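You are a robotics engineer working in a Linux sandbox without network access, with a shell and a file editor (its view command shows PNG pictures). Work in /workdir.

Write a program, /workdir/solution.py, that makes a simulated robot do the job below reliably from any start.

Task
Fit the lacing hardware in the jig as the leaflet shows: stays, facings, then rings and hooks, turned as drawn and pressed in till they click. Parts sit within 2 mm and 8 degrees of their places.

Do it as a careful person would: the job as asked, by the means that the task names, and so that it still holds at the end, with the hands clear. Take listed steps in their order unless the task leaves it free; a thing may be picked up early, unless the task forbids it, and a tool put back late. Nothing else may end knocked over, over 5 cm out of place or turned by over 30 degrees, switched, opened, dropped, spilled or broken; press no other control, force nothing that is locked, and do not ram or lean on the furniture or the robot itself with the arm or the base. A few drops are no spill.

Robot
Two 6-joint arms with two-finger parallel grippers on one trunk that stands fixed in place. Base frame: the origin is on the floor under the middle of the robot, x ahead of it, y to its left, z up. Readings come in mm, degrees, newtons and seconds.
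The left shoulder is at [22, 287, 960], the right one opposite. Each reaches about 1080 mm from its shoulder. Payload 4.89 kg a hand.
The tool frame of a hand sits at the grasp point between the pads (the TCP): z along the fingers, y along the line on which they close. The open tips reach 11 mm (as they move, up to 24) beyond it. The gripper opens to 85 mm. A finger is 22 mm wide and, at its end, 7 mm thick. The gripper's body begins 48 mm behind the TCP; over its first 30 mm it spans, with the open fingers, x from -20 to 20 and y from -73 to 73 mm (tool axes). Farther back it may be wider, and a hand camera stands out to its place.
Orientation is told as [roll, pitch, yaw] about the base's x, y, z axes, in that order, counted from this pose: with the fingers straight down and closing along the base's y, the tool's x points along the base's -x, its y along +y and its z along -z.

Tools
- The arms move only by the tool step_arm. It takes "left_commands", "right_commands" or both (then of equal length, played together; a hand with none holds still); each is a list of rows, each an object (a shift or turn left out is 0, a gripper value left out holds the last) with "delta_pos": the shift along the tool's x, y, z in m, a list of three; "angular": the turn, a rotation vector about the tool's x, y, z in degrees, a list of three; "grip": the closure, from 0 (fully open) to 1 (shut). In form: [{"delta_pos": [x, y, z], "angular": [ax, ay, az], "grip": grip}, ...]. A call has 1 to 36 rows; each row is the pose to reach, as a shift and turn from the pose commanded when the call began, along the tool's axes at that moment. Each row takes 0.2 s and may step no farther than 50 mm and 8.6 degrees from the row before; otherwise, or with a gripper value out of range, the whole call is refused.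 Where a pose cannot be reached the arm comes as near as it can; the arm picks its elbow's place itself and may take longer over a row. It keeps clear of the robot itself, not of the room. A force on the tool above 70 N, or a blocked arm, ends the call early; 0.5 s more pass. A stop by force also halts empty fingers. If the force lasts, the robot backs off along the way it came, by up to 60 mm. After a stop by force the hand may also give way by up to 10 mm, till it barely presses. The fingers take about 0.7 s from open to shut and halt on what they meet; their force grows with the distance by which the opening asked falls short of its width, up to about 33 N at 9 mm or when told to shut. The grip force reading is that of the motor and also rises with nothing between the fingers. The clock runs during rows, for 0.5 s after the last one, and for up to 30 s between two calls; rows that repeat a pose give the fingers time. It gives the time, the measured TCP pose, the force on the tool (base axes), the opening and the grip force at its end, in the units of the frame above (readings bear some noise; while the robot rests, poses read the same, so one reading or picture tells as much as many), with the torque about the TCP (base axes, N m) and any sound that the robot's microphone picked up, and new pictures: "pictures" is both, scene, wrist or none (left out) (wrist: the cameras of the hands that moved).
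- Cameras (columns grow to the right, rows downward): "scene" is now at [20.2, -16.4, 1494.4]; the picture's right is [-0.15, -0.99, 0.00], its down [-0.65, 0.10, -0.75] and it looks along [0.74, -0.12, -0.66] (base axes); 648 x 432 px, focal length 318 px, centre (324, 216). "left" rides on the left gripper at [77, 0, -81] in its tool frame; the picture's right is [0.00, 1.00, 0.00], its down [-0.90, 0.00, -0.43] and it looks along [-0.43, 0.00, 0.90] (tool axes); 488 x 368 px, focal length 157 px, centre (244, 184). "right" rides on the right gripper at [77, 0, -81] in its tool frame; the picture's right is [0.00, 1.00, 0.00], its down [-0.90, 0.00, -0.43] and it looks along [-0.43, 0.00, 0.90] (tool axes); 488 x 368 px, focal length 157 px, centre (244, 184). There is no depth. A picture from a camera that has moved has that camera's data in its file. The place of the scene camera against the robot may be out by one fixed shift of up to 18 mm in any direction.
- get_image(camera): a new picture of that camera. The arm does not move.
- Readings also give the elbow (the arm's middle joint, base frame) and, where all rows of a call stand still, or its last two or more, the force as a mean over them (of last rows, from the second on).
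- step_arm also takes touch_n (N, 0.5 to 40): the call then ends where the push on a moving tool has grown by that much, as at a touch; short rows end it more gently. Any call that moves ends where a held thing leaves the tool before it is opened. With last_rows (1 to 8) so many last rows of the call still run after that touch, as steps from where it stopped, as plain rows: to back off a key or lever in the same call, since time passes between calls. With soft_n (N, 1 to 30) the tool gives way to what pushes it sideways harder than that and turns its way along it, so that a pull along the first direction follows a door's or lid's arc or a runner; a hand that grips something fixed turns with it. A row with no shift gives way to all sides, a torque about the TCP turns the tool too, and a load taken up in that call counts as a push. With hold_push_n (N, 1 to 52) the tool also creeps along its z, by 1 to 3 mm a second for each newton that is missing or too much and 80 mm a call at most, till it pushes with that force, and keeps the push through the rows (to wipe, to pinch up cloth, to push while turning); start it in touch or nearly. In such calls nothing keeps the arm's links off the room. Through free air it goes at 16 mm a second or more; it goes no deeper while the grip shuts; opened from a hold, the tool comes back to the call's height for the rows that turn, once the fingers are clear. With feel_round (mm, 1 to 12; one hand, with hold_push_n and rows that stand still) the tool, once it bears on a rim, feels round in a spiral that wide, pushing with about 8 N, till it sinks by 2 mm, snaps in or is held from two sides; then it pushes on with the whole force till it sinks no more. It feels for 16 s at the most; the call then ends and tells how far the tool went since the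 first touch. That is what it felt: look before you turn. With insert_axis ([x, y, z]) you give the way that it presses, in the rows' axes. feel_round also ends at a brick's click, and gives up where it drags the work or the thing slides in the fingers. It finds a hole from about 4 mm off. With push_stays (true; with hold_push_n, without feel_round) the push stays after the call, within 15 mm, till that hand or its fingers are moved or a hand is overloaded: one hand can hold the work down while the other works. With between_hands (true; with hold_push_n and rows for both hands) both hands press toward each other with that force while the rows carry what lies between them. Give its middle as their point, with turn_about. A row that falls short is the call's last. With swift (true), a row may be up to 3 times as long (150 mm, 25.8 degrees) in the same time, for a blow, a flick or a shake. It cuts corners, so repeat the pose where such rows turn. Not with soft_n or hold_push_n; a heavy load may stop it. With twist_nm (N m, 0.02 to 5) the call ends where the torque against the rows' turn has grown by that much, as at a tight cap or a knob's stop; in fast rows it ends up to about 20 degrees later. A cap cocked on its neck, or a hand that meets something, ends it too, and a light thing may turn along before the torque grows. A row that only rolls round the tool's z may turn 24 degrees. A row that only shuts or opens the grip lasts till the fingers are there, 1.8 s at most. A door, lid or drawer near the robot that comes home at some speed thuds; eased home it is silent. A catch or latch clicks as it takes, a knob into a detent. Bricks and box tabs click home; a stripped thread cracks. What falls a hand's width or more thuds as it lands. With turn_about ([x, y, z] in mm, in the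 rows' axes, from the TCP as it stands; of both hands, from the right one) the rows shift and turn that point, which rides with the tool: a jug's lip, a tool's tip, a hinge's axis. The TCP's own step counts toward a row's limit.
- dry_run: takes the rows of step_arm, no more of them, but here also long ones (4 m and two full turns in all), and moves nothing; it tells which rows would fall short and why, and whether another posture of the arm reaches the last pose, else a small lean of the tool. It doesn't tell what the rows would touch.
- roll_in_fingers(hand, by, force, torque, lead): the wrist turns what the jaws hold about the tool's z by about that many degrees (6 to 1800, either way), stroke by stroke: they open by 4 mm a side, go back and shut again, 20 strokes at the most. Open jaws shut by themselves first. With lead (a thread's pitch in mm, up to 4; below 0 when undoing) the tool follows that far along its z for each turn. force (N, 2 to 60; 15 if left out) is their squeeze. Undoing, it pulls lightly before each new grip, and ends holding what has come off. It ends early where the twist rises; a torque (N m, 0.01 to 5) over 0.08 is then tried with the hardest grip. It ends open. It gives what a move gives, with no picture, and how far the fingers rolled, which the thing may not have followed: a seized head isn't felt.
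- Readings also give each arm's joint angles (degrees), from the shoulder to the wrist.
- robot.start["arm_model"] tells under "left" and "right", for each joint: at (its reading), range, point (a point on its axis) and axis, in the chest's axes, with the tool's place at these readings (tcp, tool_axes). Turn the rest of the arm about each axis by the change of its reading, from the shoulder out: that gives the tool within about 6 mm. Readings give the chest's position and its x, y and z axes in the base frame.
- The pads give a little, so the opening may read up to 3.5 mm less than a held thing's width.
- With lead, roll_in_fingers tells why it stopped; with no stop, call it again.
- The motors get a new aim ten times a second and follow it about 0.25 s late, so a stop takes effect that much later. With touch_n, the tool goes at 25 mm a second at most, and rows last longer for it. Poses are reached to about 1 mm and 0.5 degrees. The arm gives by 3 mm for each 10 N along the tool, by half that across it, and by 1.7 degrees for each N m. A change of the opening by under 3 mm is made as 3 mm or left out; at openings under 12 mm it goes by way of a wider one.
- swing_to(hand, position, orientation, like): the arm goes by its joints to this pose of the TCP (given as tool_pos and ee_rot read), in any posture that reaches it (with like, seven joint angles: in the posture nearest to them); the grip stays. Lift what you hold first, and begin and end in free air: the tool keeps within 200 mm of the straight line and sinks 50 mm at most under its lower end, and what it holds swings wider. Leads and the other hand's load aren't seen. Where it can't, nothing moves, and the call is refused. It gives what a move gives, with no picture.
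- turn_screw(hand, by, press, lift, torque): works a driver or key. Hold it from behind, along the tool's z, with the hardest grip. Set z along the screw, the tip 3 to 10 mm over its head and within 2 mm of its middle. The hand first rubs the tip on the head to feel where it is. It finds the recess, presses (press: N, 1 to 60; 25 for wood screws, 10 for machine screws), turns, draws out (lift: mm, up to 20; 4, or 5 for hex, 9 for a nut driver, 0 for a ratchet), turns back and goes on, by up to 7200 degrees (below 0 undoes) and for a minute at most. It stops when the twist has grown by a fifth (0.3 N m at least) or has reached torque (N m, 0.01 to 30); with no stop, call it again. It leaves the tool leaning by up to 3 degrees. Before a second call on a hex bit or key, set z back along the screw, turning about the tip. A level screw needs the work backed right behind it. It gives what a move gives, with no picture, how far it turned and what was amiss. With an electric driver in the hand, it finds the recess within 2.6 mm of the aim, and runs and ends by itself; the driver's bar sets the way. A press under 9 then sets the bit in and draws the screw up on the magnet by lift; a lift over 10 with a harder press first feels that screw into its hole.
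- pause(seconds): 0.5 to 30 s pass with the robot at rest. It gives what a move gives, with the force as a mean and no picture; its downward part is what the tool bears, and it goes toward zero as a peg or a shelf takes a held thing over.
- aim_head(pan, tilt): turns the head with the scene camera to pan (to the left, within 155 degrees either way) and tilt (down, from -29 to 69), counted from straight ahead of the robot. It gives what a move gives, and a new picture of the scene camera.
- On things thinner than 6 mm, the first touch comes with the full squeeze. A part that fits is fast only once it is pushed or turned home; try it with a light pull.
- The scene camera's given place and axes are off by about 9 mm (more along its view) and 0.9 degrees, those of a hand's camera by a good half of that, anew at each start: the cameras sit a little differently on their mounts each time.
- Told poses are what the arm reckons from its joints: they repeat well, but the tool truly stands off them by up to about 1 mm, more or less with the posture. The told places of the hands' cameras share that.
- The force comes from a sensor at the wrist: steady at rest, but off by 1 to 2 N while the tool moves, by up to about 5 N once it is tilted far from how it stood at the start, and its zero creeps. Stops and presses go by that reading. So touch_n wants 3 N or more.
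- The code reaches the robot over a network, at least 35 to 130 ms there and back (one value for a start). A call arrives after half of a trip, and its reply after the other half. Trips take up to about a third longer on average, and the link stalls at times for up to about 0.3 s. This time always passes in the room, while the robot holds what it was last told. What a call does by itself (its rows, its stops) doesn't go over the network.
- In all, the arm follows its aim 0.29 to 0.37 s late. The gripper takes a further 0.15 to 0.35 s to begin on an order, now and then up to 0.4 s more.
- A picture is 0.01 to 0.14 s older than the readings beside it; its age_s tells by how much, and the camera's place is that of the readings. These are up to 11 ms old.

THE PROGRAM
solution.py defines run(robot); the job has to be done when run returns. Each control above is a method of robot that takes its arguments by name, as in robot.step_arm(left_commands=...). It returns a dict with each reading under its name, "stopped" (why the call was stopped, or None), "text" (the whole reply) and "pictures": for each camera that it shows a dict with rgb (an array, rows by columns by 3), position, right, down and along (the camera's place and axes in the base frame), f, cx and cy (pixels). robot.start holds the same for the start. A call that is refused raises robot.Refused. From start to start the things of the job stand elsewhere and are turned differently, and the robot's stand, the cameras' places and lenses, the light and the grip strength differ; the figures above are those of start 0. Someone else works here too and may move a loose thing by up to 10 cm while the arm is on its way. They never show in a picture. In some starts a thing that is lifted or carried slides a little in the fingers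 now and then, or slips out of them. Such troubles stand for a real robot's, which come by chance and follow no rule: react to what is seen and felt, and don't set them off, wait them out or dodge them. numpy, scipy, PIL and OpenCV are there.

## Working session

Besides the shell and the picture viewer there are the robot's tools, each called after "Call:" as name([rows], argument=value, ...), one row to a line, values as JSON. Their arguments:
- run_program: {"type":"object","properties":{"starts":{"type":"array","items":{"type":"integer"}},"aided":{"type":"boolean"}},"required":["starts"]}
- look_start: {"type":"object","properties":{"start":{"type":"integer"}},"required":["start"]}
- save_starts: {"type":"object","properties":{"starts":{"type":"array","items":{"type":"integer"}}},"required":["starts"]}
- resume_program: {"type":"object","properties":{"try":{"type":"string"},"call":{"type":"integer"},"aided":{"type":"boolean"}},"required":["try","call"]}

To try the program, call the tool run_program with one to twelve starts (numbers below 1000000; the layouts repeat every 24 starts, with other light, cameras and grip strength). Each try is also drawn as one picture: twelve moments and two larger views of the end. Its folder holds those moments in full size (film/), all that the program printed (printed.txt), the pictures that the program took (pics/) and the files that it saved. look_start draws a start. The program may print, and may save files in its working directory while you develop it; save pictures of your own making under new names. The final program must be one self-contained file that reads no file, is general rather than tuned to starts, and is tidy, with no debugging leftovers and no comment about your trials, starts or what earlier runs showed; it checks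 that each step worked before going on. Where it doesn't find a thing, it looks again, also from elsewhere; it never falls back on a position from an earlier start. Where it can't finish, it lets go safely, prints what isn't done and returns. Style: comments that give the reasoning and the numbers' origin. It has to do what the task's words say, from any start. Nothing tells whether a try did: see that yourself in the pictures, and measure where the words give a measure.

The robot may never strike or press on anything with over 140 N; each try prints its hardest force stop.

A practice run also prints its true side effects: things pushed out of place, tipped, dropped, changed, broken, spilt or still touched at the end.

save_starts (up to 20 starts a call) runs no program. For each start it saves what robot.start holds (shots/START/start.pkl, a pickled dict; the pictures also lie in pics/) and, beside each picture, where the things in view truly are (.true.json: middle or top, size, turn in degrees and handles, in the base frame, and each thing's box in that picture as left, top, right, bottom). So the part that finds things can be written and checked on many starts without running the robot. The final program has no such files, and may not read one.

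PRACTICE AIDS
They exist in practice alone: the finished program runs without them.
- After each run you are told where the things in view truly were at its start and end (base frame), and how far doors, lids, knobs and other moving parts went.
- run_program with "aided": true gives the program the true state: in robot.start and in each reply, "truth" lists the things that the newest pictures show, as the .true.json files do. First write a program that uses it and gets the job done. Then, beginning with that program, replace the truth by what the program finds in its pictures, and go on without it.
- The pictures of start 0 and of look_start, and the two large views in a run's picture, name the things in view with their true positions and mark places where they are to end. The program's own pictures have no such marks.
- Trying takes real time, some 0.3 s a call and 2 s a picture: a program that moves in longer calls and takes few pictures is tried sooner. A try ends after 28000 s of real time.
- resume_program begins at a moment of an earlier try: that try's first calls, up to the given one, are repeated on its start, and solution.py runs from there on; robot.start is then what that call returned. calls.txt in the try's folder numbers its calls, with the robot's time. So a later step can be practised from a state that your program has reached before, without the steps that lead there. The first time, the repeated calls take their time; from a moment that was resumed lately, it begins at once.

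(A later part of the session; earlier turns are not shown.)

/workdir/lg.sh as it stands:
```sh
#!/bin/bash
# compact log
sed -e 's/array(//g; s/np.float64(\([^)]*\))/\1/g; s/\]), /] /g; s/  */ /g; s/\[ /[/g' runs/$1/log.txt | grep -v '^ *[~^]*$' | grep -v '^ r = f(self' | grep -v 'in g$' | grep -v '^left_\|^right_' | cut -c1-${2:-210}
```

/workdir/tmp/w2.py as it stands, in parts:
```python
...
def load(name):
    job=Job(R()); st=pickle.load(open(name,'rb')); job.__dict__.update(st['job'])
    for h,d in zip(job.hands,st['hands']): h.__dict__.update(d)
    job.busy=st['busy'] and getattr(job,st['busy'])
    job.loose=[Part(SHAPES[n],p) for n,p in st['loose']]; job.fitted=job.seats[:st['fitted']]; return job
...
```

```bash
cd /workdir && cat src/dev.py exp1.py; ls runs/038_start37 | head -30; wc runs/038_start37/log.txt
```

```text
# ---- dev only
import pickle as _pk, time as _tm, os as _os, functools as _ft, traceback as _tb, resource as _rs
np.set_printoptions(precision=1, suppress=True, linewidth=220)
_N = [0]
TAG = ['']; LIMIT = [4800]
START = int(_os.getcwd().split('start')[-1]) if 'start' in _os.getcwd() else 0
_log = open('log.txt', 'w')
_print = print
def print(*a): _print(*a, file=_log, flush=True)
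_view = Hand.view
def _saved_view(self):
    v = _view(self); _N[0] += 1
    r = {k: x for k, x in self.job.reply.items() if k not in ('pictures', 'text')}
    _pk.dump(dict(png=cv2.imencode('.png', v.rgb)[1], f=v.f, cx=v.centre[0] + .5, cy=v.centre[1] + .5, pose=v.pose, tool=v.tool, board=self.board,
                  mount=self.mount, hand=self.name, read=r, tag=TAG[0], opening=self.opening), open(f'v{_N[0]:03d}.pkl', 'wb'))
    v.n = _N[0]
    return v
Hand.view = _saved_view
def six(T): return np.r_[turn_of(T), T[:3, 3]]
def say(job, *a): print(f"[{job.reply['time']:.0f} v{_N[0]} c{job.robot.calls}]", *a)
def show(h, t=''):
    r = h.job.reply
    say(h.job, t, h.measured[:3, 3], 'F', h.read('force'), 'w', h.read('width'), r['stopped'] and r['stopped'].split('): ')[-1][:24] or '',
          {k[-11:]: v for k, v in r.items() if not k.startswith(('left', 'right', 'chest', 'head', 'time', 'text', 'pictures', 'truth', 'stopped'))} or '')
def truth(job, hand=None):
    B = inv((hand or job.busy).board)
    return [dict(o, at=carry(B, np.array(o['centre'], float))) for o in job.reply.get('truth') or []]
def true_at(job, p, r=12):
    return [(o['name'][:3], o['at'], o['yaw'], o['tilt']) for o in truth(job) if norm(o['at'] - p) < r]
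def desc(p): return p and f"{p.shape.name[:3]} {p.middle} yaw {bearing(p.pose[:3, 0]):.0f} t{angle(p.pose[:3, 2], Z):.0f}{' HOLE' if p.hole() is not None else ''}"
def wdesc(w):
    d = {k: (round(float(v), 1)) for k, v in vars(w).items() if np.ndim(v) == 0}
    return f"pick {angle(w.tool[:3, 2], -Z):.0f} " + ' '.join(f'{k} {v:g}' for k, v in d.items())
class Counted:
    def __init__(self, robot): self.r, self.calls, self.start, self.Refused = robot, 0, robot.start, robot.Refused
    def __getattr__(self, n):
        f = getattr(self.r, n)
        def g(**k):
            self.calls += 1; r = f(**k)
            if r.get('time', 0) > LIMIT[0]: raise RuntimeError('time limit')
            odd = [x for x in r if 'leant' in x or 'short' in x]
            if odd: print('ODD', self.calls, odd)
            return r
        return g
def wrap(cls, name, before=None, after=None):
    f = getattr(cls, name)
    def g(self, *a, **k):
        if before: before(self, *a, **k)
        r = f(self, *a, **k)
        if after: after(self, r, *a, **k)
        return r
    setattr(cls, name, g)
_rec = recognise
LAST = [None]
def recognise(views, *a):
    r = _rec(views, *a); LAST[0] = (len(views), round(r[1], 2)); return r
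wrap(Job, 'inspect', after=lambda j, r, p, *a: say(j, 'inspect', p, '->', desc(r), LAST[0], true_at(j, r.middle if r else p)))
wrap(Job, 'survey', after=lambda j, r, *a: say(j, 'SURVEY', len(j.parts), '; '.join(desc(p) for p in j.loose)))
wrap(Job, 'attempt', before=lambda j, h, w, act, *d: say(j, 'DO', act.__name__ if act.__name__ != 'g' else 'fit', h.name, wdesc(w)))
wrap(Job, 'take', after=lambda j, r, h, w, *a: say(j, '  took', h.read('width'), 'at', six(inv(w.tool) @ j.source)[3:], 'ask', round(h.opening, 1), 'N', h.read('grasp_force')))
wrap(Job, 'find_strip', after=lambda j, r, s: say(j, 'strip', s.name, turn_of(s.pose), s.miss().ravel(), [(o['yaw'], o['tilt']) for o in truth(j) if s.kind in o['name'] and norm(o['at'] - s.points.mean(0)) < 20]))
wrap(Job, 'held_pose', after=lambda j, r, h, s, held, reach: say(j, '  held', six(inv(held) @ r)))
wrap(Job, 'fill', before=lambda j, s: (save_state(j, f'seat{len(j.fitted)}.pkl'), say(j, 'SEAT', len(j.fitted), s.shape.name)))
wrap(Job, 'press', after=lambda j, r, s, f: say(j, 'PRESSED', f, j.clicked))
wrap(Job, 'prepare', after=lambda j, r: (save_state(j, 'cal.pkl'), [print(h.name, six(h.board), six(inv(CAMERA) @ h.mount)) for h in j.hands]))
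wrap(Job, 'look_round', after=lambda j, r: say(j, 'ROUND', six(r), len(j.parts), desc(j.loose[-1]) if j.loose else ''))
wrap(Job, 'faults', after=lambda j, r: say(j, 'FAULTS', j.latched, [p.pose[:2, 3] for p in r]))
wrap(Hand, 'grip', after=lambda h, r, w, **k: GRIPS and say(h.job, '    grip', w, r, h.read('grasp_force')))
GRIPS = False
wrap(Job, 'let_go', before=lambda j, h, *a: show(h, '  let go'))
wrap(Hand, 'press', after=lambda h, r, *a, **k: show(h, f'  press {a} {k.get("feel_round", "")}'))
wrap(Hand, 'play', before=lambda h, poses, again=True, **k: again or h.job.clicked or print('MISS', h.name, h.pose[:3, 3], poses[-1][:3, 3], turn_of(inv(h.pose) @ poses[-1]), np.array(posture(h.mirror, h.board @ poses[-1])), h.read('joint angles')))
def _carried(j, r, h, way, part, least, over):
    p = Part(part.shape, h.measured @ inv(way.tool) @ part.pose)
    say(j, '  hover', desc(p), true_at(j, p.middle, 20))
wrap(Job, 'carry_part', after=_carried)
SHAPES = {s.name: s for s in (RING, BLACK, SILVER)}
def save_state(job, name):
    d = {k: v for k, v in job.__dict__.items() if k not in ('left', 'right', 'hands', 'busy', 'robot', 'reply', 'seats', 'loose', 'fitted', 'strips', 'laid')}
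    st = dict(job=d, busy=job.busy and job.busy.name, hands=[{k: v for k, v in h.__dict__.items() if k != 'job'} for h in job.hands],
              loose=[(p.shape.name, p.pose) for p in job.loose], fitted=len(job.fitted), strips=[s.pose for s in job.strips], laid=len(job.laid), calls=job.robot.calls)
    _pk.dump(st, open(name, 'wb'))
def load_state(robot, name):
    job = Job(Counted(robot)); st = _pk.load(open(name, 'rb'))
    job.__dict__.update(st['job'])
    for h, d in zip(job.hands, st['hands']): h.__dict__.update(d)
    job.busy = st['busy'] and getattr(job, st['busy'])
    job.loose = [Part(SHAPES[n], p) for n, p in st['loose']]; job.fitted = job.seats[:st['fitted']]
    for s, p in zip(job.strips, st['strips']): s.pose = p
    job.laid = job.strips[:st['laid']]
    if st['laid'] == 4: job.solids[-4:, 1, 2] = 26, 26, 29, 29
    job.latched = st['fitted']
    job.lost_at = None
    return job
def guarded(job, f):
    t0 = _tm.time()
    try: f()
    except Exception: print(_tb.format_exc())
    msg = f"END fitted {len(job.fitted)} laid {len(job.laid)} sim {job.reply['time']:.0f} real {_tm.time() - t0:.0f} cpu {_tm.process_time():.0f} mem {_rs.getrusage(0).ru_maxrss // 1024}"
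    print(msg); _print(msg)
def run(robot):
    job = Job(Counted(robot))
    def work():
        job.work()
        job.leave()
    guarded(job, work)
cal.pkl
calls.txt
film
film.png
log.txt
pics
printed.txt
seat0.pkl
seat1.pkl
seat10.pkl
seat11.pkl
seat12.pkl
seat13.pkl
seat14.pkl
seat15.pkl
seat2.pkl
seat3.pkl
seat4.pkl
seat5.pkl
seat6.pkl
seat7.pkl
seat8.pkl
seat9.pkl
solution.py
v001.pkl
v002.pkl
v003.pkl
v004.pkl
v005.pkl
v006.pkl
  457  8408 45830 runs/038_start37/log.txt
```

```bash
cd /workdir && ./lg.sh 038_start37 190 | head -170
```

```text
left [-0. 0. 0. 782.1 80.1 759.5] [-0.9 0.3 0.1 -4.8 2.5 3.8]
right [-0. -0.1 0.2 781.5 79.9 760.1] [0.1 -0.1 -0.5 2.1 -1.6 -8.6]
[137 v36 c39] SURVEY 16 rin [-65.9 -201.1 18.2] yaw -91 t0 HOLE; rin [24.4 -202.8 18.2] yaw -110 t0 HOLE; rin [-65.9 -165.1 18.2] yaw -91 t0 HOLE; rin [-96.5 -53.8 7.6] yaw -114 t5; rin [105
[180 v38 c42] strip near stay [0. 0. 0.] [8.1 241.8 -8. 8.1 241.8 -8. ] [(-90.0, 0)]
[180 v38 c42] DO carry_strip left pick 0 width 27.6 opening 37.5 cost 4.3
[196 v38 c47] took 27.2 at [-0.2 -0.2 0.1] ask 0 N 27.3
[197 v39 c48] held [0.3 0.1 -0.2 -0.2 -0.3 1.7]
[204 v40 c51] held [0.1 -0. 0.1 0. 0. 0.1]
[213 v40 c53] let go [-32.9 44.9 48.3] F [0.3, -0.5, -0.4] w 27.2 
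[223 v42 c57] strip near stay [0.1 -0.4 -0.1] [0.1 0.2 0.9 -0.2 0.2 0.6] [(-90.0, 0)]
[231 v44 c59] strip far stay [0. 0. -0.] [-7.8 242. -8. -7.9 242. -8. ] [(90.0, 0)]
[231 v44 c59] DO carry_strip left pick 0 width 27.6 opening 37.5 cost 4.3
[245 v44 c64] took 27.2 at [0.2 0.2 -0. ] ask 0 N 26.4
[246 v45 c65] held [0.2 -0.1 0.2 0.1 0.2 0.4]
[254 v46 c68] held [1.2 -0. -0.1 0.1 -3.5 -0.9]
[263 v46 c70] let go [32.9 47.5 48.4] F [-1.0, 0.2, -0.9] w 27.2 
[272 v48 c74] strip far stay [0.1 -0.1 0. ] [0.4 -0. 0.9 0.5 -0. 0.6] [(90.0, 0)]
[279 v50 c76] strip near facing [0. 0. 0.] [-40.7 241.8 -10. -40.7 241.8 -10. ] [(-90.0, 0)]
[279 v50 c76] DO carry_strip left pick 0 width 27.6 opening 37.5 cost 4.3
[294 v50 c81] took 27.2 at [0. -0.1 0.2] ask 0 N 26.9
[294 v51 c82] held [0.3 0.1 -0.2 -0.1 0. 0.7]
[302 v52 c85] held [0.1 0. 0.1 -0. 0.1 -0.2]
[311 v52 c87] let go [-31.8 44.1 49.3] F [-0.5, -0.1, 2.1] w 27.2 
[321 v54 c91] strip near facing [-0.3 -0.3 0.3] [0.5 -0.2 1. 1.3 -0.2 1.7] [(-90.0, 1)]
[338 v60 c97] ROUND [0. 0. 0. 0. 0. 0.] 16 sil [-110.6 -206.7 10.1] yaw 50 t174
[338 v60 c97] DO carry_strip left pick 0 width 27.6 opening 37.5 cost 4.3
[351 v60 c102] took 27.2 at [-0. -0.1 -0. ] ask 0 N 26.7
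[352 v61 c103] held [0.3 -0.1 -0. -0. 0.1 -0.6]
[356 v62 c106] held [0.1 0. 0. 0. 0.2 -0.2]
[365 v62 c108] let go [-33.1 43.6 49.9] F [-0.2, -0.2, -0.6] w 27.2 
[375 v64 c112] strip near facing [-0. 1. 0.] [-0.5 -0.3 0.4 -0.4 -0.3 0.7] [(-90.0, 0)]
[383 v66 c114] strip far facing [0. 0. -0.1] [41.3 241.9 -10. 41.1 241.9 -10. ] [(90.0, 0)]
[383 v66 c114] DO carry_strip left pick 0 width 27.6 opening 37.5 cost 4.3
[397 v66 c119] took 27.2 at [0. -0. -0.3] ask 0 N 27.0
[398 v67 c120] held [-0.5 0. -0.4 -0.3 0.1 -0.4]
[405 v68 c123] held [1.6 -0. 2.3 1.3 4.3 -0.7]
[408 v68 c125] let go [33.2 49.7 54.7] F [-0.6, -0.4, -0.5] w 27.5 the force on the tool ch 
[417 v70 c129] strip far facing [0.6 0.3 -0.4] [1.5 11.4 1.8 0.4 11.3 0. ] [(90.0, 0)]
[434 v76 c135] ROUND [-0. -0. 1.5 -2. -1.4 0. ] 16 sil [-107.2 -211. 10.1] yaw 52 t174
[434 v76 c135] DO carry_strip left pick 1 width 28.1 opening 38.1 cost 9.9
[447 v76 c140] took 27.5 at [0.2 -0.1 -0.5] ask 0 N 27.1
[448 v77 c141] held [1.1 0. 0.1 0.1 -3.1 -1. ]
[452 v78 c144] held [0.4 0. -0. -0. 0.2 -1. ]
[460 v78 c146] let go [32.7 35.9 51.7] F [-1.3, -0.6, 4.1] w 27.5 
[470 v80 c150] strip far facing [0.1 -2.9 -0.4] [0.1 0.4 0.1 -1.1 0.4 0.1] [(88.0, 0)]
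[470 v80 c150] SEAT 0 ring
[478 v82 c152] inspect [-65.9 -201.1 18.2] -> rin [-65.7 -200.6 18.2] yaw -90 t0 HOLE (2, 1.27) [('bra', [-65.1, -201.2, 18.3] -92.0, 0)]
[478 v82 c152] DO fit_part left pick 0 width 11.8 kind 0 cost 28.4 opening 19.8 lean 0
[497 v82 c158] took 12.1 at [0.1 0. 0.1] ask 8.1 N 16.0
[503 v82 c159] hover rin [24.1 84.3 44.9] yaw 90 t0 [('bra', [23.7, 84.1, 45.5] 88.0, 0)]
[509 v82 c162] press (22,) [37.2 84.4 54.6] F [-6.1, 1.1, 22.3] w 12.1 
[509 v82 c162] let go [37.2 84.4 54.6] F [-6.1, 1.1, 22.3] w 12.1 
MISS left [37. 83.9 65.3] [37.5 84.5 76.8] [0.3 0.1 0.1] [703.2 112.5 89.8 7.5] [9.0, 51.7, 0.0, 61.8, 113.7, 90.1, 7.8]
[520 v84 c167] inspect [24.9 84. 28.2] -> rin [25.8 84.7 30.2] yaw 92 t1 (2, 1.72) [('bra', [25.7, 84.2, 30.5] 89.0, 0)]
[534 v84 c171] press (30,) [37.4 86.5 55.5] F [-3.4, 7.5, 29.0] w 0.0 
MISS left [35.4 81.7 66.5] [36.2 84. 82.9] [-0.2 -0. 0.1] [704. 111.7 90. -82.5] [9.1, 51.6, 0.0, 61.7, 113.2, 90.0, -82.3]
[537 v84 c173] PRESSED 30 False
[544 v86 c175] inspect [25.8 84.7 30.2] -> rin [25.8 85.9 30. ] yaw 91 t1 (2, 1.56) [('bra', [24.7, 86.1, 30.5] 89.0, 0)]
[558 v86 c179] press (30,) [37.1 84.7 55.7] F [-4.2, 4.4, 29.9] w 0.0 
MISS left [35.1 83.5 67.1] [36.2 84. 82.9] [-0.1 0.1 -0. ] [704. 111.7 90. -82.5] [8.9, 51.5, 0.0, 61.9, 113.3, 89.9, -82.6]
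[561 v86 c181] PRESSED 30 False
[569 v88 c183] inspect [25.8 85.9 30. ] -> rin [25.5 87.7 31. ] yaw 93 t14 (2, 1.45) [('bra', [25.6, 88.2, 30.5] 89.0, 0)]
[583 v88 c187] press (30,) [37.4 84.8 55.4] F [-4.3, 4.6, 29.2] w 0.0 
MISS left [34.8 82.8 67.1] [36.2 84. 82.9] [0. -0.1 0.2] [704. 111.7 90. -82.5] [9.0, 51.5, 0.0, 62.0, 113.5, 90.0, -82.3]
[586 v88 c189] PRESSED 30 False
[586 v88 c189] SEAT 1 ring
[606 v91 c193] inspect [24.4 -202.8 18.2] -> None (2, 1.77) []
[626 v94 c196] inspect [-65.9 -165.1 18.2] -> None (3, 0) []
[652 v101 c203] ROUND [-0. -0. 0.2 -0.6 36.2 -0. ] 16 rin [24.7 -202.3 18.2] yaw -107 t0 HOLE
[668 v104 c206] inspect [24.4 -238.7 18.2] -> None (3, 0) []
[689 v110 c212] ROUND [0. 0. 0. 0. 0. 0.] 16 rin [-65.8 -200.6 18.2] yaw -90 t0 HOLE
[701 v112 c214] inspect [24.7 -202.3 18.2] -> rin [24.1 -202.4 18.2] yaw -108 t0 HOLE (2, 1.99) [('bra', [25.1, -202.5, 17.8] -109.0, 0)]
[701 v112 c214] DO fit_part right pick 0 width 11.8 kind 0 cost 27.8 opening 19.8 lean 0
[720 v112 c220] took 12.1 at [0.1 -0. 0.3] ask 8.1 N 16.6
[726 v112 c221] hover rin [-25.8 84. 45.2] yaw -90 t0 [('bra', [-25.3, 83.3, 45. ] -91.0, 1)]
[732 v112 c224] press (22,) [-36.7 83.7 53.9] F [-1.4, -1.2, 20.3] w 12.1 {'heard': 'snap'}
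[732 v112 c224] let go [-36.7 83.7 53.9] F [-1.4, -1.2, 20.3] w 12.1 {'heard': 'snap'}
[736 v112 c227] SEAT 2 ring
[746 v114 c229] inspect [-65.8 -200.6 18.2] -> rin [-65.4 -200.5 18.2] yaw -88 t0 HOLE (2, 1.94) [('bra', [-65. , -200.8, 18. ] -91.0, 0)]
[746 v114 c229] DO fit_part left pick 0 width 11.8 kind 0 cost 27.8 opening 19.8 lean 0
[770 v114 c236] took 12.1 at [-0.2 -0.2 -0.3] ask 8.1 N 13.7
[776 v114 c237] hover rin [25.5 59.3 44.7] yaw 90 t0 [('bra', [24.6, 58.4, 45.5] 90.0, 0)]
[796 v114 c240] press (26,) 4 [37.7 59.6 64.1] F [-2.8, 1.1, 6.9] w 12.1 {'first touch': [-0.2, -0.2, -0.3]}
trying again: the pin did not find its hole
MISS left [-78.2 -200.5 51. ] [-77.5 -200.6 55.8] [-0.2 -0.2 0. ] [755.3 105.9 89.8 -147.1] [32.9, 61.2, 0.0, 45.4, 106.7, 90.1, -147.0]
[806 v114 c243] let go [-77. -200.6 43.8] F [-0.5, -0.1, 0.1] w 12.1 
[825 v120 c251] ROUND [-0. 0. -0.1 0.6 0.1 0. ] 16 rin [-65.4 -200. 18.2] yaw -86 t0 HOLE
[832 v122 c253] inspect [-65.4 -200. 18.2] -> rin [-65.4 -200. 18.2] yaw -87 t0 HOLE (2, 1.39) [('bra', [-65. , -200. , 18.3] -89.0, 0)]
[832 v122 c253] DO fit_part left pick 0 width 28.7 kind 1 cost 44.2 opening 36.7 lean 0
[859 v122 c260] took 28.8 at [-0.4 0.4 -0.2] ask 24.8 N 12.0
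[866 v122 c261] hover rin [24.2 60.2 44.2] yaw 90 t0 [('bra', [23.3, 60.4, 44.5] 89.0, 1)]
[886 v122 c264] press (26,) 4 [23.8 59.9 63. ] F [-0.3, 2.0, 6.6] w 28.4 {'first touch': [-0.3, -0.2, -0.5]}
trying again: the pin did not find its hole
MISS left [-67. -200.3 50.6] [-65.8 -199.6 55.2] [0.1 -0.1 -0. ] [762.8 104.8 90. 123.6] [32.5, 62.8, 0.0, 42.4, 105.3, 89.9, 123.6]
[896 v122 c267] let go [-65.9 -199.6 43.3] F [-0.5, -0.2, 0.1] w 28.4 
[914 v128 c275] ROUND [0. 0. 0. 0. 0. 0.] 16 rin [-66.2 -200.1 18.2] yaw -88 t0 HOLE
[927 v130 c277] inspect [-96.5 -53.8 7.6] -> rin [-95.3 -59.3 7.7] yaw -101 t7 (2, 1.29) [('bra', [-94.6, -59.7, 8.4] -100.0, 7)]
[927 v130 c277] DO shift_part left pick 1 width 11.8 kind 0 cost 30.8 opening 19.8 pitch -5 lean 2 sink 6.6 aimed 1 hole 5
[941 v130 c283] took 12.4 at [-0.1 0.3 -0.3] ask 8.4 N 13.6
[946 v130 c284] hover rin [-20.3 -201. 36.1] yaw -90 t2 [('bra', [-20.9, -201.8, 36.3] -92.0, 4)]
[949 v130 c285] let go [-33.9 -200.7 45.1] F [-1.0, 0.1, -0.1] w 12.4 
[968 v132 c290] inspect [-20.7 -201. 20.4] -> rin [-20.9 -200.5 18.2] yaw -90 t0 HOLE (2, 1.37) [('bra', [-19.9, -200.5, 17.9] -91.0, 0)]
[968 v132 c290] DO fit_part left pick 0 width 11.8 kind 0 cost 27.8 opening 19.8 lean 0
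[992 v132 c297] took 12.1 at [-0. -0. 0.] ask 8.1 N 16.5
[998 v132 c298] hover rin [24.4 60.2 45.2] yaw 90 t0 [('bra', [24.3, 60.4, 45.5] 88.0, 0)]
[1019 v132 c301] press (26,) 4 [39. 64.8 58.1] F [-3.1, 3.1, 6.7] w 12.1 {'first touch': [2.6, 4.9, -5.6]}
trying again: the pin did not find its hole
[1026 v132 c303] let go [-32.6 -201.7 51.1] F [-1.0, 0.4, -0.7] w 12.1 the force on the tool ch 
[1045 v138 c311] ROUND [0. 0. 0. 0. 0. 0.] 16 rin [-23.5 -200.6 22.7] yaw -89 t35
[1063 v140 c314] inspect [-23.5 -200.6 22.7] -> rin [-23.7 -200.5 22.9] yaw -88 t37 (2, 1.84) [('bra', [-22.9, -200.5, 22.9] -91.0, 34)]
[1063 v140 c314] DO shift_part right pick 27 width 11.8 kind 0 cost 33.7 opening 19.8 pitch 10 lean 1.1 sink 4.9 aimed 1 hole 5
[1082 v140 c320] took 12.1 at [0.3 0. -0. ] ask 8.1 N 16.3
[1085 v140 c321] hover rin [-20.6 -201.3 36.4] yaw -90 t1 [('bra', [-20.8, -201.5, 36.9] -92.0, 0)]
[1088 v140 c322] let go [-35.9 -201.2 45.1] F [-0.4, 0.5, -0.2] w 12.1 
[1107 v146 c330] ROUND [0. 0. 0. 0. 0. 0.] 16 rin [-20.8 -201. 22.2] yaw -90 t1
[1120 v148 c333] inspect [-20.8 -201. 22.2] -> rin [-20.5 -200.7 18.2] yaw -91 t0 HOLE (2, 1.71) [('bra', [-19.9, -200.5, 17.9] -93.0, 0)]
[1120 v148 c333] DO fit_part left pick 0 width 11.8 kind 0 cost 55.8 opening 19.8 lean 0
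[1145 v148 c340] took 12.1 at [0.1 0.1 -0.1] ask 8.1 N 13.5
[1151 v148 c341] hover rin [24.6 59.7 43.9] yaw 90 t0 [('bra', [24.4, 59.4, 44.5] 88.0, 0)]
[1158 v148 c344] press (22,) [37. 59.5 54.9] F [-7.2, 1.7, 21.0] w 12.1 {'heard': 'snap'}
[1158 v148 c344] let go [37. 59.5 54.9] F [-7.2, 1.7, 21.0] w 12.1 {'heard': 'snap'}
[1162 v148 c347] SEAT 3 ring
[1181 v151 c351] inspect [104.8 -18.2 7.6] -> rin [108.7 -30.5 5. ] yaw 137 t60 (3, 1.59) [('bra', [108.7, -31.4, 5.4] 135.0, 60)]
[1181 v151 c351] DO shift_part left pick 15 width 25.2 kind 3 cost 149 opening 33.2 pitch -15 lean 60.5 sink -0.2 aimed 0 hole 6
[1198 v151 c357] took 8.5 at [-0. -0.1 -0.9] ask 4.5 N 14.4
[1206 v151 c358] hover rin [-27.4 -237.4 31.8] yaw 32 t61 [('bra', [-26.8, -246. , 33.3] -96.0, 87)]
[1208 v151 c359] let go [-28.7 -237. 48.6] F [-1.0, 0.2, -0.3] w 7.9 the force on the tool ch 
[1231 v154 c365] inspect [-27. -237. 24.] -> rin [-23.3 -246.3 24. ] yaw -22 t61 (3, 1.95) [('bra', [-22.8, -245.6, 23.9] -22.0, 60)]
[1231 v154 c365] DO shift_part right pick 2 width 28.7 kind 1 cost 51.5 opening 36.7 pitch 60 lean 0.7 sink 5.1 aimed 1 hole 5
[1247 v154 c371] took 28.8 at [0. -0.2 0.1] ask 24.8 N 14.0
[1252 v154 c372] hover rin [-21.2 -199.3 36.2] yaw -75 t1 [('bra', [-20.9, -200.5, 37.9] -72.0, 3)]
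[1254 v154 c373] let go [-17.1 -213. 44.3] F [4.3, 3.5, 2.4] w 28.8 the force on the tool ch 
[1267 v156 c377] inspect [-21.2 -199.3 22.1] -> rin [-21.5 -199.5 18.2] yaw -82 t0 HOLE (2, 1.95) [('bra', [-20.9, -199.5, 17.9] -82.0, 0)]
[1267 v156 c377] DO fit_part right pick 0 width 11.8 kind 0 cost 53 opening 19.8 lean 0
[1281 v156 c383] took 12.1 at [-0. 0. 0.1] ask 8.1 N 16.0
[1287 v156 c384] hover rin [-25.4 59.8 45.1] yaw -90 t0 [('bra', [-24.9, 59.5, 46. ] -91.0, 0)]
[1298 v156 c387] press (26,) 4 [-33.4 60.6 54. ] F [0.1, 0.5, 0.5] w 12.1 it sank and bears again, {'first touch': [3.9, 0.7, -8.4]}
[1298 v156 c387] let go [-33.4 60.6 54. ] F [0.1, 0.5, 0.5] w 12.1 it sank and bears again, {'first touch': [3.9, 0.7, -8.4]}
[1311 v158 c391] inspect [-24.9 60. 28.2] -> rin [-23.4 60.4 30.5] yaw -89 t4 (2, 1.35) [('bra', [-23. , 60.5, 30. ] -91.0, 0)]
[1324 v158 c395] press (30,) [-35.9 60.2 57.1] F [-8.2, -4.6, 31.1] w 0.0 {'heard': 'snap'}
[1326 v158 c397] PRESSED 30 True
[1326 v158 c397] SEAT 4 ring
no close picture: the right camera cannot get near
no close picture: the left camera cannot get near
[1326 v158 c397] inspect [64.2 -275.3 4.8] -> None (2, 1.35) []
[1344 v164 c403] ROUND [0. -0. 0.2 -1. -0.3 -0. ] 15 rin [-66.2 -200.1 18.2] yaw -88 t0 HOLE
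[1354 v166 c405] inspect [-114.8 -268.3 9. ] -> rin [-115.2 -267.7 8.8] yaw -47 t105 (2, 1.48) [('bra', [-115.4, -268.4, 9. ] -51.0, 104)]
[1354 v166 c405] DO shift_part right pick 15 width 27.9 kind 3 cost 83.6 opening 35.9 pitch -80 lean 12.2 sink 7.8 aimed 1 hole 3
[1369 v166 c411] took 28.8 at [0.2 -0.4 -0.1] ask 24.8 N 14.3
[1380 v166 c413] hover rin [-70.4 -266.2 35.3] yaw -5 t12 [('bra', [-70.4, -266.2, 36. ] -7.0, 13)]
[1383 v166 c414] let go [-88.8 -261.3 34.5] F [-2.5, 0.2, 1.8] w 28.8 
[1395 v168 c418] inspect [-70.2 -266.4 18.7] -> rin [-71.6 -266.5 18.2] yaw -6 t0 HOLE (2, 1.35) [('bra', [-71.4, -266.3, 18. ] -8.0, 0)]
[1395 v168 c418] DO fit_part right pick 0 width 28.7 kind 1 cost 44.2 opening 36.7 lean 0
[1410 v168 c424] took 28.8 at [-0.1 -0.1 0.3] ask 24.8 N 13.3
[1416 v168 c425] hover rin [25.6 35.6 43.6] yaw 90 t0 [('bra', [24.5, 35.4, 45.9] 88.0, 6)]
[1422 v168 c428] press (22,) [25.5 35.8 53.6] F [-6.3, -2.6, 20.9] w 28.4 {'heard': 'pop'}
[1422 v168 c428] let go [25.5 35.8 53.6] F [-6.3, -2.6, 20.9] w 28.4 {'heard': 'pop'}
MISS right [25.4 35.9 63. ] [25.4 35.8 75.8] [0.2 -0.1 0.3] [799. 94.4 90.2 -63.1] [25.2, 70.6, 0.0, 24.6, 95.3, 90.3, -63.4]
[1442 v170 c434] inspect [24.9 36. 28.2] -> rin [25.4 35.7 30.2] yaw 90 t1 (2, 1.46) [('bra', [24.8, 35.2, 30.5] 88.0, 0)]
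[1453 v170 c438] press (30,) [35.9 35.7 58. ] F [-9.8, 3.5, 30.5] w 0.0 {'heard': 'snap'}
[1456 v170 c440] PRESSED 30 True
[1456 v170 c440] SEAT 5 ring
[1470 v172 c443] inspect [126.9 -276.1 8.9] -> rin [126.5 -276.5 8.6] yaw -20 t178 (2, 1.92) [('bra', [126.9, -276.9, 7.7] -22.0, 180)]
[1470 v172 c443] DO shift_part right pick 23 width 11.8 kind 0 cost 124.7 opening 19.8 pitch 60 lean 98.9 sink -16.9 aimed 0 hole 6
[1486 v172 c449] took 12.1 at [0.1 0.3 0.4] ask 8.1 N 16.3
[1492 v172 c450] hover rin [-26.8 -237. 50.4] yaw -135 t99 [('bra', [-26.2, -237. , 50.9] -137.0, 97)]
[1495 v172 c451] let go [-13.5 -250.4 40.5] F [4.1, 3.1, 1.9] w 12.1 the force on the tool ch 
[1513 v175 c456] inspect [-27. -237. 42.] -> None (2, 1.07) []
[1527 v177 c458] inspect [59.9 -309.3 4.5] -> rin [59.5 -308.7 4.8] yaw -51 t63 (2, 1.5) [('bra', [59.7, -308.7, 4.8] -59.0, 60)]
[1527 v177 c458] DO shift_part right pick 0 width 26.9 kind 3 cost 125.3 opening 34.9 pitch 55 lean 25.2 sink 2.5 aimed 1 hole 9
```

View /workdir/runs/038_start37/film.png

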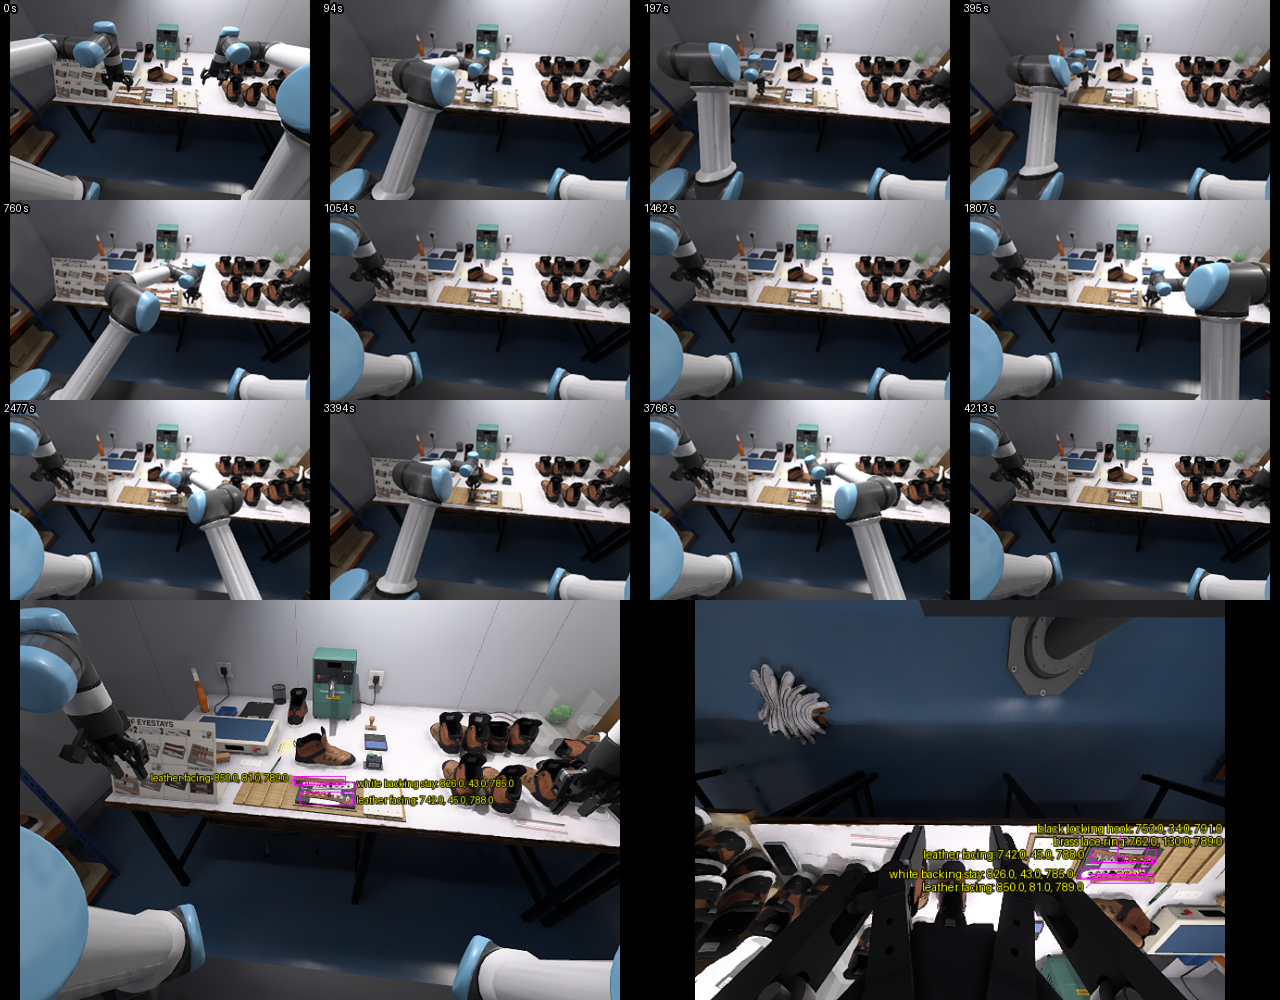

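```bash
cd /workdir && cat off.py tmp/v1.py; cat src/d_strip.py; sed -n 325,368p src/a_base.py; sed -n 1,55p src/b_hand.py
```

```text
import pickle,glob,sys,time
for _f in sorted(glob.glob('/workdir/src/[a-x]_*.py')): exec(compile(open(_f).read(),_f,'exec'))
np.set_printoptions(precision=2, suppress=True, linewidth=200)
def loadv(f,cal=None):
    d=pickle.load(open(f,'rb')); d['rgb']=cv2.imdecode(d['png'],1)
    r=d['read']; h=d['hand']; roll,pitch,yaw=r[h+'_ee_rot']
    base=shift(r[h+'_tool_pos'])@turn(Z*yaw)@turn(Y*pitch)@turn(X*roll)@DOWN
    B,M=(d['board'],d['mount']) if cal is None else cal[h]
    v=View(d,inv(B)@base@M,inv(B)@base); v.d=d; v.base=base; v.hand=h; v.tag=d['tag']; v.n=int(f[-7:-4]); v.B=B; v.M=M
    return v
def loadrun(run):
    st=pickle.load(open(f'/workdir/runs/{run}/cal.pkl','rb'))
    cal={h['name']:(h['board'],h['mount']) for h in st['hands']}
    return [loadv(f,cal) for f in sorted(glob.glob(f'/workdir/runs/{run}/v[0-9]*.pkl'))]
def crop(v,at,r=22,n=240):
    w=unit(at-v.eye); a=unit(np.cross(w,Z)+1e-6*X); b=np.cross(w,a); s=np.linspace(-r,r,n)
    P=at+s[None,:,None]*a+s[:,None,None]*b
    uv=v.pixels(P).astype(np.float32)
    im=cv2.remap(v.rgb,uv,None,cv2.INTER_CUBIC)
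    def to(pts):
        d=pts-v.eye; q=d*(((at-v.eye)@w)/(d@w))[...,None]+v.eye-at
        return np.stack([q@a,q@b],-1)*(n-1)/(2*r)+(n-1)/2
    return im,to
def sheet(ims,cols,out='/workdir/tmp/v.png'):
    H=max(i.shape[0] for i in ims); W=max(i.shape[1] for i in ims); o=np.zeros((H*((len(ims)+cols-1)//cols),W*cols,3),np.uint8)
    for k,i in enumerate(ims):
        r,c=divmod(k,cols); o[r*H:r*H+i.shape[0],c*W:c*W+i.shape[1]]=np.clip(i,0,255) if i.ndim==3 else np.clip(i,0,255)[...,None]
    cv2.imwrite(out,o[:,:,::-1])
from off import *
run=sys.argv[1]; at=np.array(eval(sys.argv[2]),float); groups=eval(sys.argv[3])
ims=[]
for g in groups:
    vs=[loadv(f'/workdir/runs/{run}/v{n:03d}.pkl') for n in g]
    patches=[close_up(v,at,[]) for v in vs]
    best=None
    for shape in (SILVER,BLACK):
        fits = [shape.settle(patches, pose, [1.5]) for pose in shape.guesses(patches, at, 10, 8)]
        fits = [shape.settle(patches, pose, [1, .5]) for _, pose in sorted(fits, key=first)[4:]]
        for s,p in sorted(fits,key=first)[::-1]:
            P=Part(shape,p); print(g,shape.name,round(s,1),P.middle,round(bearing(p[:3,0])),round(angle(p[:3,2],Z)),P.rests(),np.array(shape.colour(p,patches)))
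            if best is None: best=P
    for v in vs:
        im,to=crop(v,at,28,300); print(v.n,norm(v.eye-at),angle(v.eye-at,Z),v.pixels(at))
        ims.append(im)
    for v in vs:
        im,to=crop(v,at,28,300)
        for q in to(best.points[::2]): cv2.circle(im,tuple(np.rint(q).astype(int).tolist()),1,(255,0,0),-1)
        ims.append(im)
sheet(ims,6)


# ------------------------------------------------------------------ stays and facings
# Strip frame: origin on the top face, amid the holes, on the line of the first four.

class Strip:
    """A stay or a facing. The search for it begins at its place on the board's rack."""

    def __init__(self, kind, side):
        self.kind, self.side, self.thick = kind, side, STRIPS[kind]["thick"]
        self.name = f"{'near' if side < 0 else 'far'} {kind}"
        self.pose = shift((side * STRIPS[kind]["rack_x"], RACK_Y, RACK_TOP + self.thick))
        # The first strip's place on the rack is free for all, and within reach of both arms.
        self.relay = shift((-STRIPS["stay"]["rack_x"], RACK_Y, RACK_TOP + self.thick))
        self.seat = shift((side * ROW_X, 0, STRIPS[kind]["seat"] + self.thick))
        self.holes = row_holes(side)
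        corners = np.c_[STRIP_OUTLINE * (side, 1), np.zeros(len(STRIP_OUTLINE))]
        sides = np.roll(corners, -1, 0) - corners
        outline = [(corner + way * share, np.cross(Z, unit(way))) for corner, way in zip(corners, sides)
                   for share in np.arange(1, norm(way), 2) / norm(way)]
        rims = [(hole + 2.1 * way, way) for hole in self.holes for way in heading(np.arange(0, 360, 20))]
        self.rim, normals = np.array(outline + rims).swapaxes(0, 1)
        self.strokes = pairs((normals @ (1, 1j, 0)) ** 2) / len(normals)

    @property
    def points(self):
        return carry(self.pose, self.rim)

    def edges_at(self, y):
        """The strip's two long edges at a place along it."""
        outer, inner = STRIP_OUTLINE[8:1:-1], STRIP_OUTLINE[11:]
        return np.array([(self.side * np.interp(y, edge[:, 1], edge[:, 0]), y, 0) for edge in (inner, outer)])

    def search(self, view, guesses, reach, cell):
        """The best match of outline and holes within reach (mm) of any of the guessed poses."""
        half = np.rint(np.array([40, 110]) / cell).astype(int)
        drawn = np.zeros((*(2 * half[::-1] + 1), 2), np.float32)
        u, v = (np.rint(self.rim[:, :2] / cell).astype(int) + half).T
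        np.add.at(drawn, (v, u), self.strokes)
        drawn, margin, found = cv2.GaussianBlur(drawn, (0, 0), .7), int(reach / cell), []
        for guess in guesses:
            patch = Patch(view, guess, half=half + margin, cell=cell)
            fit = cv2.matchTemplate(patch.edges, drawn, cv2.TM_CCORR)
            v, u = np.unravel_index(fit.argmax(), fit.shape)
            pose = guess @ shift(cell * np.array([u - margin, v - margin, 0]))
            found.append((fit.max() * self.has_colour(view, pose), pose))
        return max(found, key=first)

    def has_colour(self, view, pose):
        """Red over green is about 0.35 on leather, 0.2 on wood and under 0.1 on a stay."""
        points = carry(pose, self.holes + (self.side * 7, 0, 0))
        red, green, _ = np.median(view.sample(points), 0) + 1
        return 1 - green / red > .24 if self.kind == "facing" else 1 - green / red < .14

    def settle(self, views, pose, doubt):
        """Moves a pose within its doubt to where the edges meet best; gives the score and the pose."""
        for cell, share in ((1.5, 1), (1, .5), (.5, .25), (.5, .12)):
            patches = [Patch(view, pose, half=(55 / cell, 125 / cell), cell=cell) for view in views]
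            edges = [(self.rim, self.strokes)] * len(views)
            pose = climb(lambda poses: agreement(patches, edges, poses), pose, np.zeros(3), share * np.array(doubt))
        shown = np.mean([view.shows(carry(pose, self.rim), anywhere=True) for view in views])
        return agreement(patches, edges, pose[None])[0] / max(shown, .4), pose

    def rest(self, pose):
        """Takes a seen pose. Its height is only good to 1 mm, so on the rack the rack's own is better."""
        rack = RACK_TOP + self.thick
        if abs(carry(pose, self.holes)[:, 2] - rack).max() < 2.2:
            pose = shift((*pose[:2, 3], rack)) @ turn(Z * bearing(pose[:3, 0]))
        self.pose = pose

    def fall(self, pose):
        """Takes the pose that it should have come to lie in, had it slipped from the fingers at the given one."""
        self.pose = shift(Z * (surface(carry(pose, self.rim)).max() + self.thick - pose[2, 3])) @ pose

    def seated(self):
        """An end that rides on the jig's rim is seen 0.6 mm higher still, as all heights are."""
        miss, rim = self.miss(), JIG_RIM + self.thick - self.seat[2, 3]
        return abs(miss[:, :2]).max() < 1.3 and miss[:, 2].max() < .6 + rim / 2

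    def miss(self):
        """How far the end holes lie from their places in the jig."""
        return carry(self.pose, self.holes[[0, -1]]) - carry(self.seat, self.holes[[0, -1]])
    steps = np.arange(-reach - 5, reach + 5.01, cell)
    patch, grey = plane(steps, steps, 0), view.rgb.astype(np.float32).mean(2)
    usable = view.shows(holes, 6) & (angle(view.eye - holes, Z) < 64) & (norm(holes - view.eye, axis=1) < 260)
    found, pixels = [], []
    for k in np.flatnonzero(usable):
        seen = view.sample(holes[k] + patch, grey)
        dark, around = darkness(seen, cell)
        peak = np.unravel_index((dark * (norm(patch, axis=-1) <= reach)).argmax(), dark.shape)
        if dark[peak] < .25:
            continue
        middle = patch[peak]
        for _ in range(3):
            weight = np.clip((1 - seen / around[peak]) / dark[peak] * 1.6 - .3, 0, 1)
            weight *= norm(patch - middle, axis=-1) < HOLE_RIM - .3
            middle = (patch * weight[..., None]).sum((0, 1)) / weight.sum()
        if 7 < weight.sum() * cell ** 2 < 30:
            found.append(k)
            pixels.append(view.pixels(holes[k] + middle))
    return np.array(found, int), np.reshape(pixels, (-1, 2))


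def line_up(view, holes):
    """Shifts a view's camera, by up to 18 mm each way, to where the holes fall on the darkest spots."""
    grey = np.log(view.rgb.astype(np.float32).mean(2) + 12)
    dark = (cv2.GaussianBlur(grey, (0, 0), 5) - cv2.GaussianBlur(grey, (0, 0), 1.5)).clip(0, .3)
    steps = grid(*[np.arange(-18, 19, 1.5)] * 3)
    points = holes - steps[:, None]
    view.pose = shift(steps[(view.sample(points, dark) * view.shows(points)).sum(1).argmax()]) @ view.pose


def fit_holes(views, pose, holes, doubt, reach=3):
    """Moves a thing with holes, within its doubt (3 turns, 3 shifts), to where views show it.

    Gives the pose and the number of sightings that agree with it to 0.6 pixels.
    """
    def misses(x):
        places = carry(pose @ twist(x), holes)
        return np.concatenate([view.pixels(places[k]) - pixels for view, (k, pixels) in zip(views, found)])

    x = np.zeros(6)
    for reach, scale in ((reach, 1), (2, .2)):
        found = [find_holes(view, carry(pose @ twist(x), holes), reach) for view in views]
        x = least_squares(lambda x: np.r_[misses(x).ravel(), .15 * x / doubt], x, loss="soft_l1", f_scale=scale).x
    return pose @ twist(x), int((norm(misses(x), axis=1) < .6).sum())


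# ------------------------------------------------------------------ moving and looking

FREE = 25  # gap in transit: more than the tallest loose part (21 mm) can take up
BERTH = 8  # gap to what is no part of the job: more than the arm's model is out
# A part that drops rolls by up to 25 mm. So one from the bench's edge is brought this far in before it is turned.
INLAND = BENCH_EDGE + 68


class Hand:
    """One arm. Its methods take and give poses in the board frame."""

    def __init__(self, job, name):
        self.job, self.name = job, name
        self.mirror = np.array([1, 1 if name == "left" else -1, 1])
        self.board = rigid()  # the board in the base frame, as this arm reckons it
        self.mount = CAMERA
        self.aim = self.reading  # rows count from the commanded pose
        self.opening = 85

    def read(self, what):
        return self.job.reply[f"{self.name}_{what}"]

    @property
    def reading(self):
        roll, pitch, yaw = self.read("ee_rot")
        return shift(self.read("tool_pos")) @ turn(Z * yaw) @ turn(Y * pitch) @ turn(X * roll) @ DOWN

    @property
    def pose(self):
        return inv(self.board) @ self.aim

    @property
    def measured(self):
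        return inv(self.board) @ self.reading

    def outward(self, point):
        """The compass angle from this arm's shoulder to a point."""
        way = point - carry(inv(self.board), SHOULDER * self.mirror)
        return np.degrees(np.arctan2(way[1], way[0]))

    def reaches(self, poses, slack=0):
        """Keeps off the stretched elbow (817 mm), the straight wrist and the joints' stops."""
        stretch, bend, swing, roll = posture(self.mirror, self.board @ poses)
        return ((stretch < 803 + slack) & (stretch > 250) & (bend > -50) & (bend < 255)
                & (abs(swing - 90) < 65 + slack) & (abs(roll) < 168 + slack / 3))

    def spare(self, poses, balls, margin=FREE, solids=SOLIDS, berth=BERTH):
        """By how much balls on the tool, and the arm, miss solids beyond a margin and other work beyond a berth."""
        arm = carry(inv(self.board), arm_balls(self.mirror, self.board @ poses))
        centres = np.concatenate([carry(poses, balls[:, :3]), arm], -2)
        gaps = np.minimum(box_gap(centres, solids) - margin, other_work_gap(centres) - berth)
        return (gaps - np.r_[balls[:, 3], [65] * arm.shape[-2]]).min(-1)
```

```bash
cd /workdir && cat > tmp/x1.py <<'E'
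import sys, pickle, cv2, numpy as np
run = sys.argv[1]; ns = eval(sys.argv[2]); cols = int(sys.argv[3]) if len(sys.argv) > 3 else 3
ims = []
for n in ns:
    d = pickle.load(open(f'runs/{run}/v{n:03d}.pkl', 'rb'))
    im = cv2.imdecode(d['png'], 1)[:230].copy()
    cv2.putText(im, f"{n} {d['hand']} t{d['read']['time']:.0f}", (3, 14), 0, .5, (255, 255, 0), 1)
    ims.append(im)
while len(ims) % cols: ims.append(0 * ims[0])
cv2.imwrite('tmp/v.png', cv2.cvtColor(np.vstack([np.hstack(ims[i:i + cols]) for i in range(0, len(ims), cols)]), cv2.COLOR_RGB2BGR))
E
python3 tmp/x1.py 038_start37 "[77,78,79,80,83,84,86,88,89,92,95,96]"
```

```text
(no output)
```

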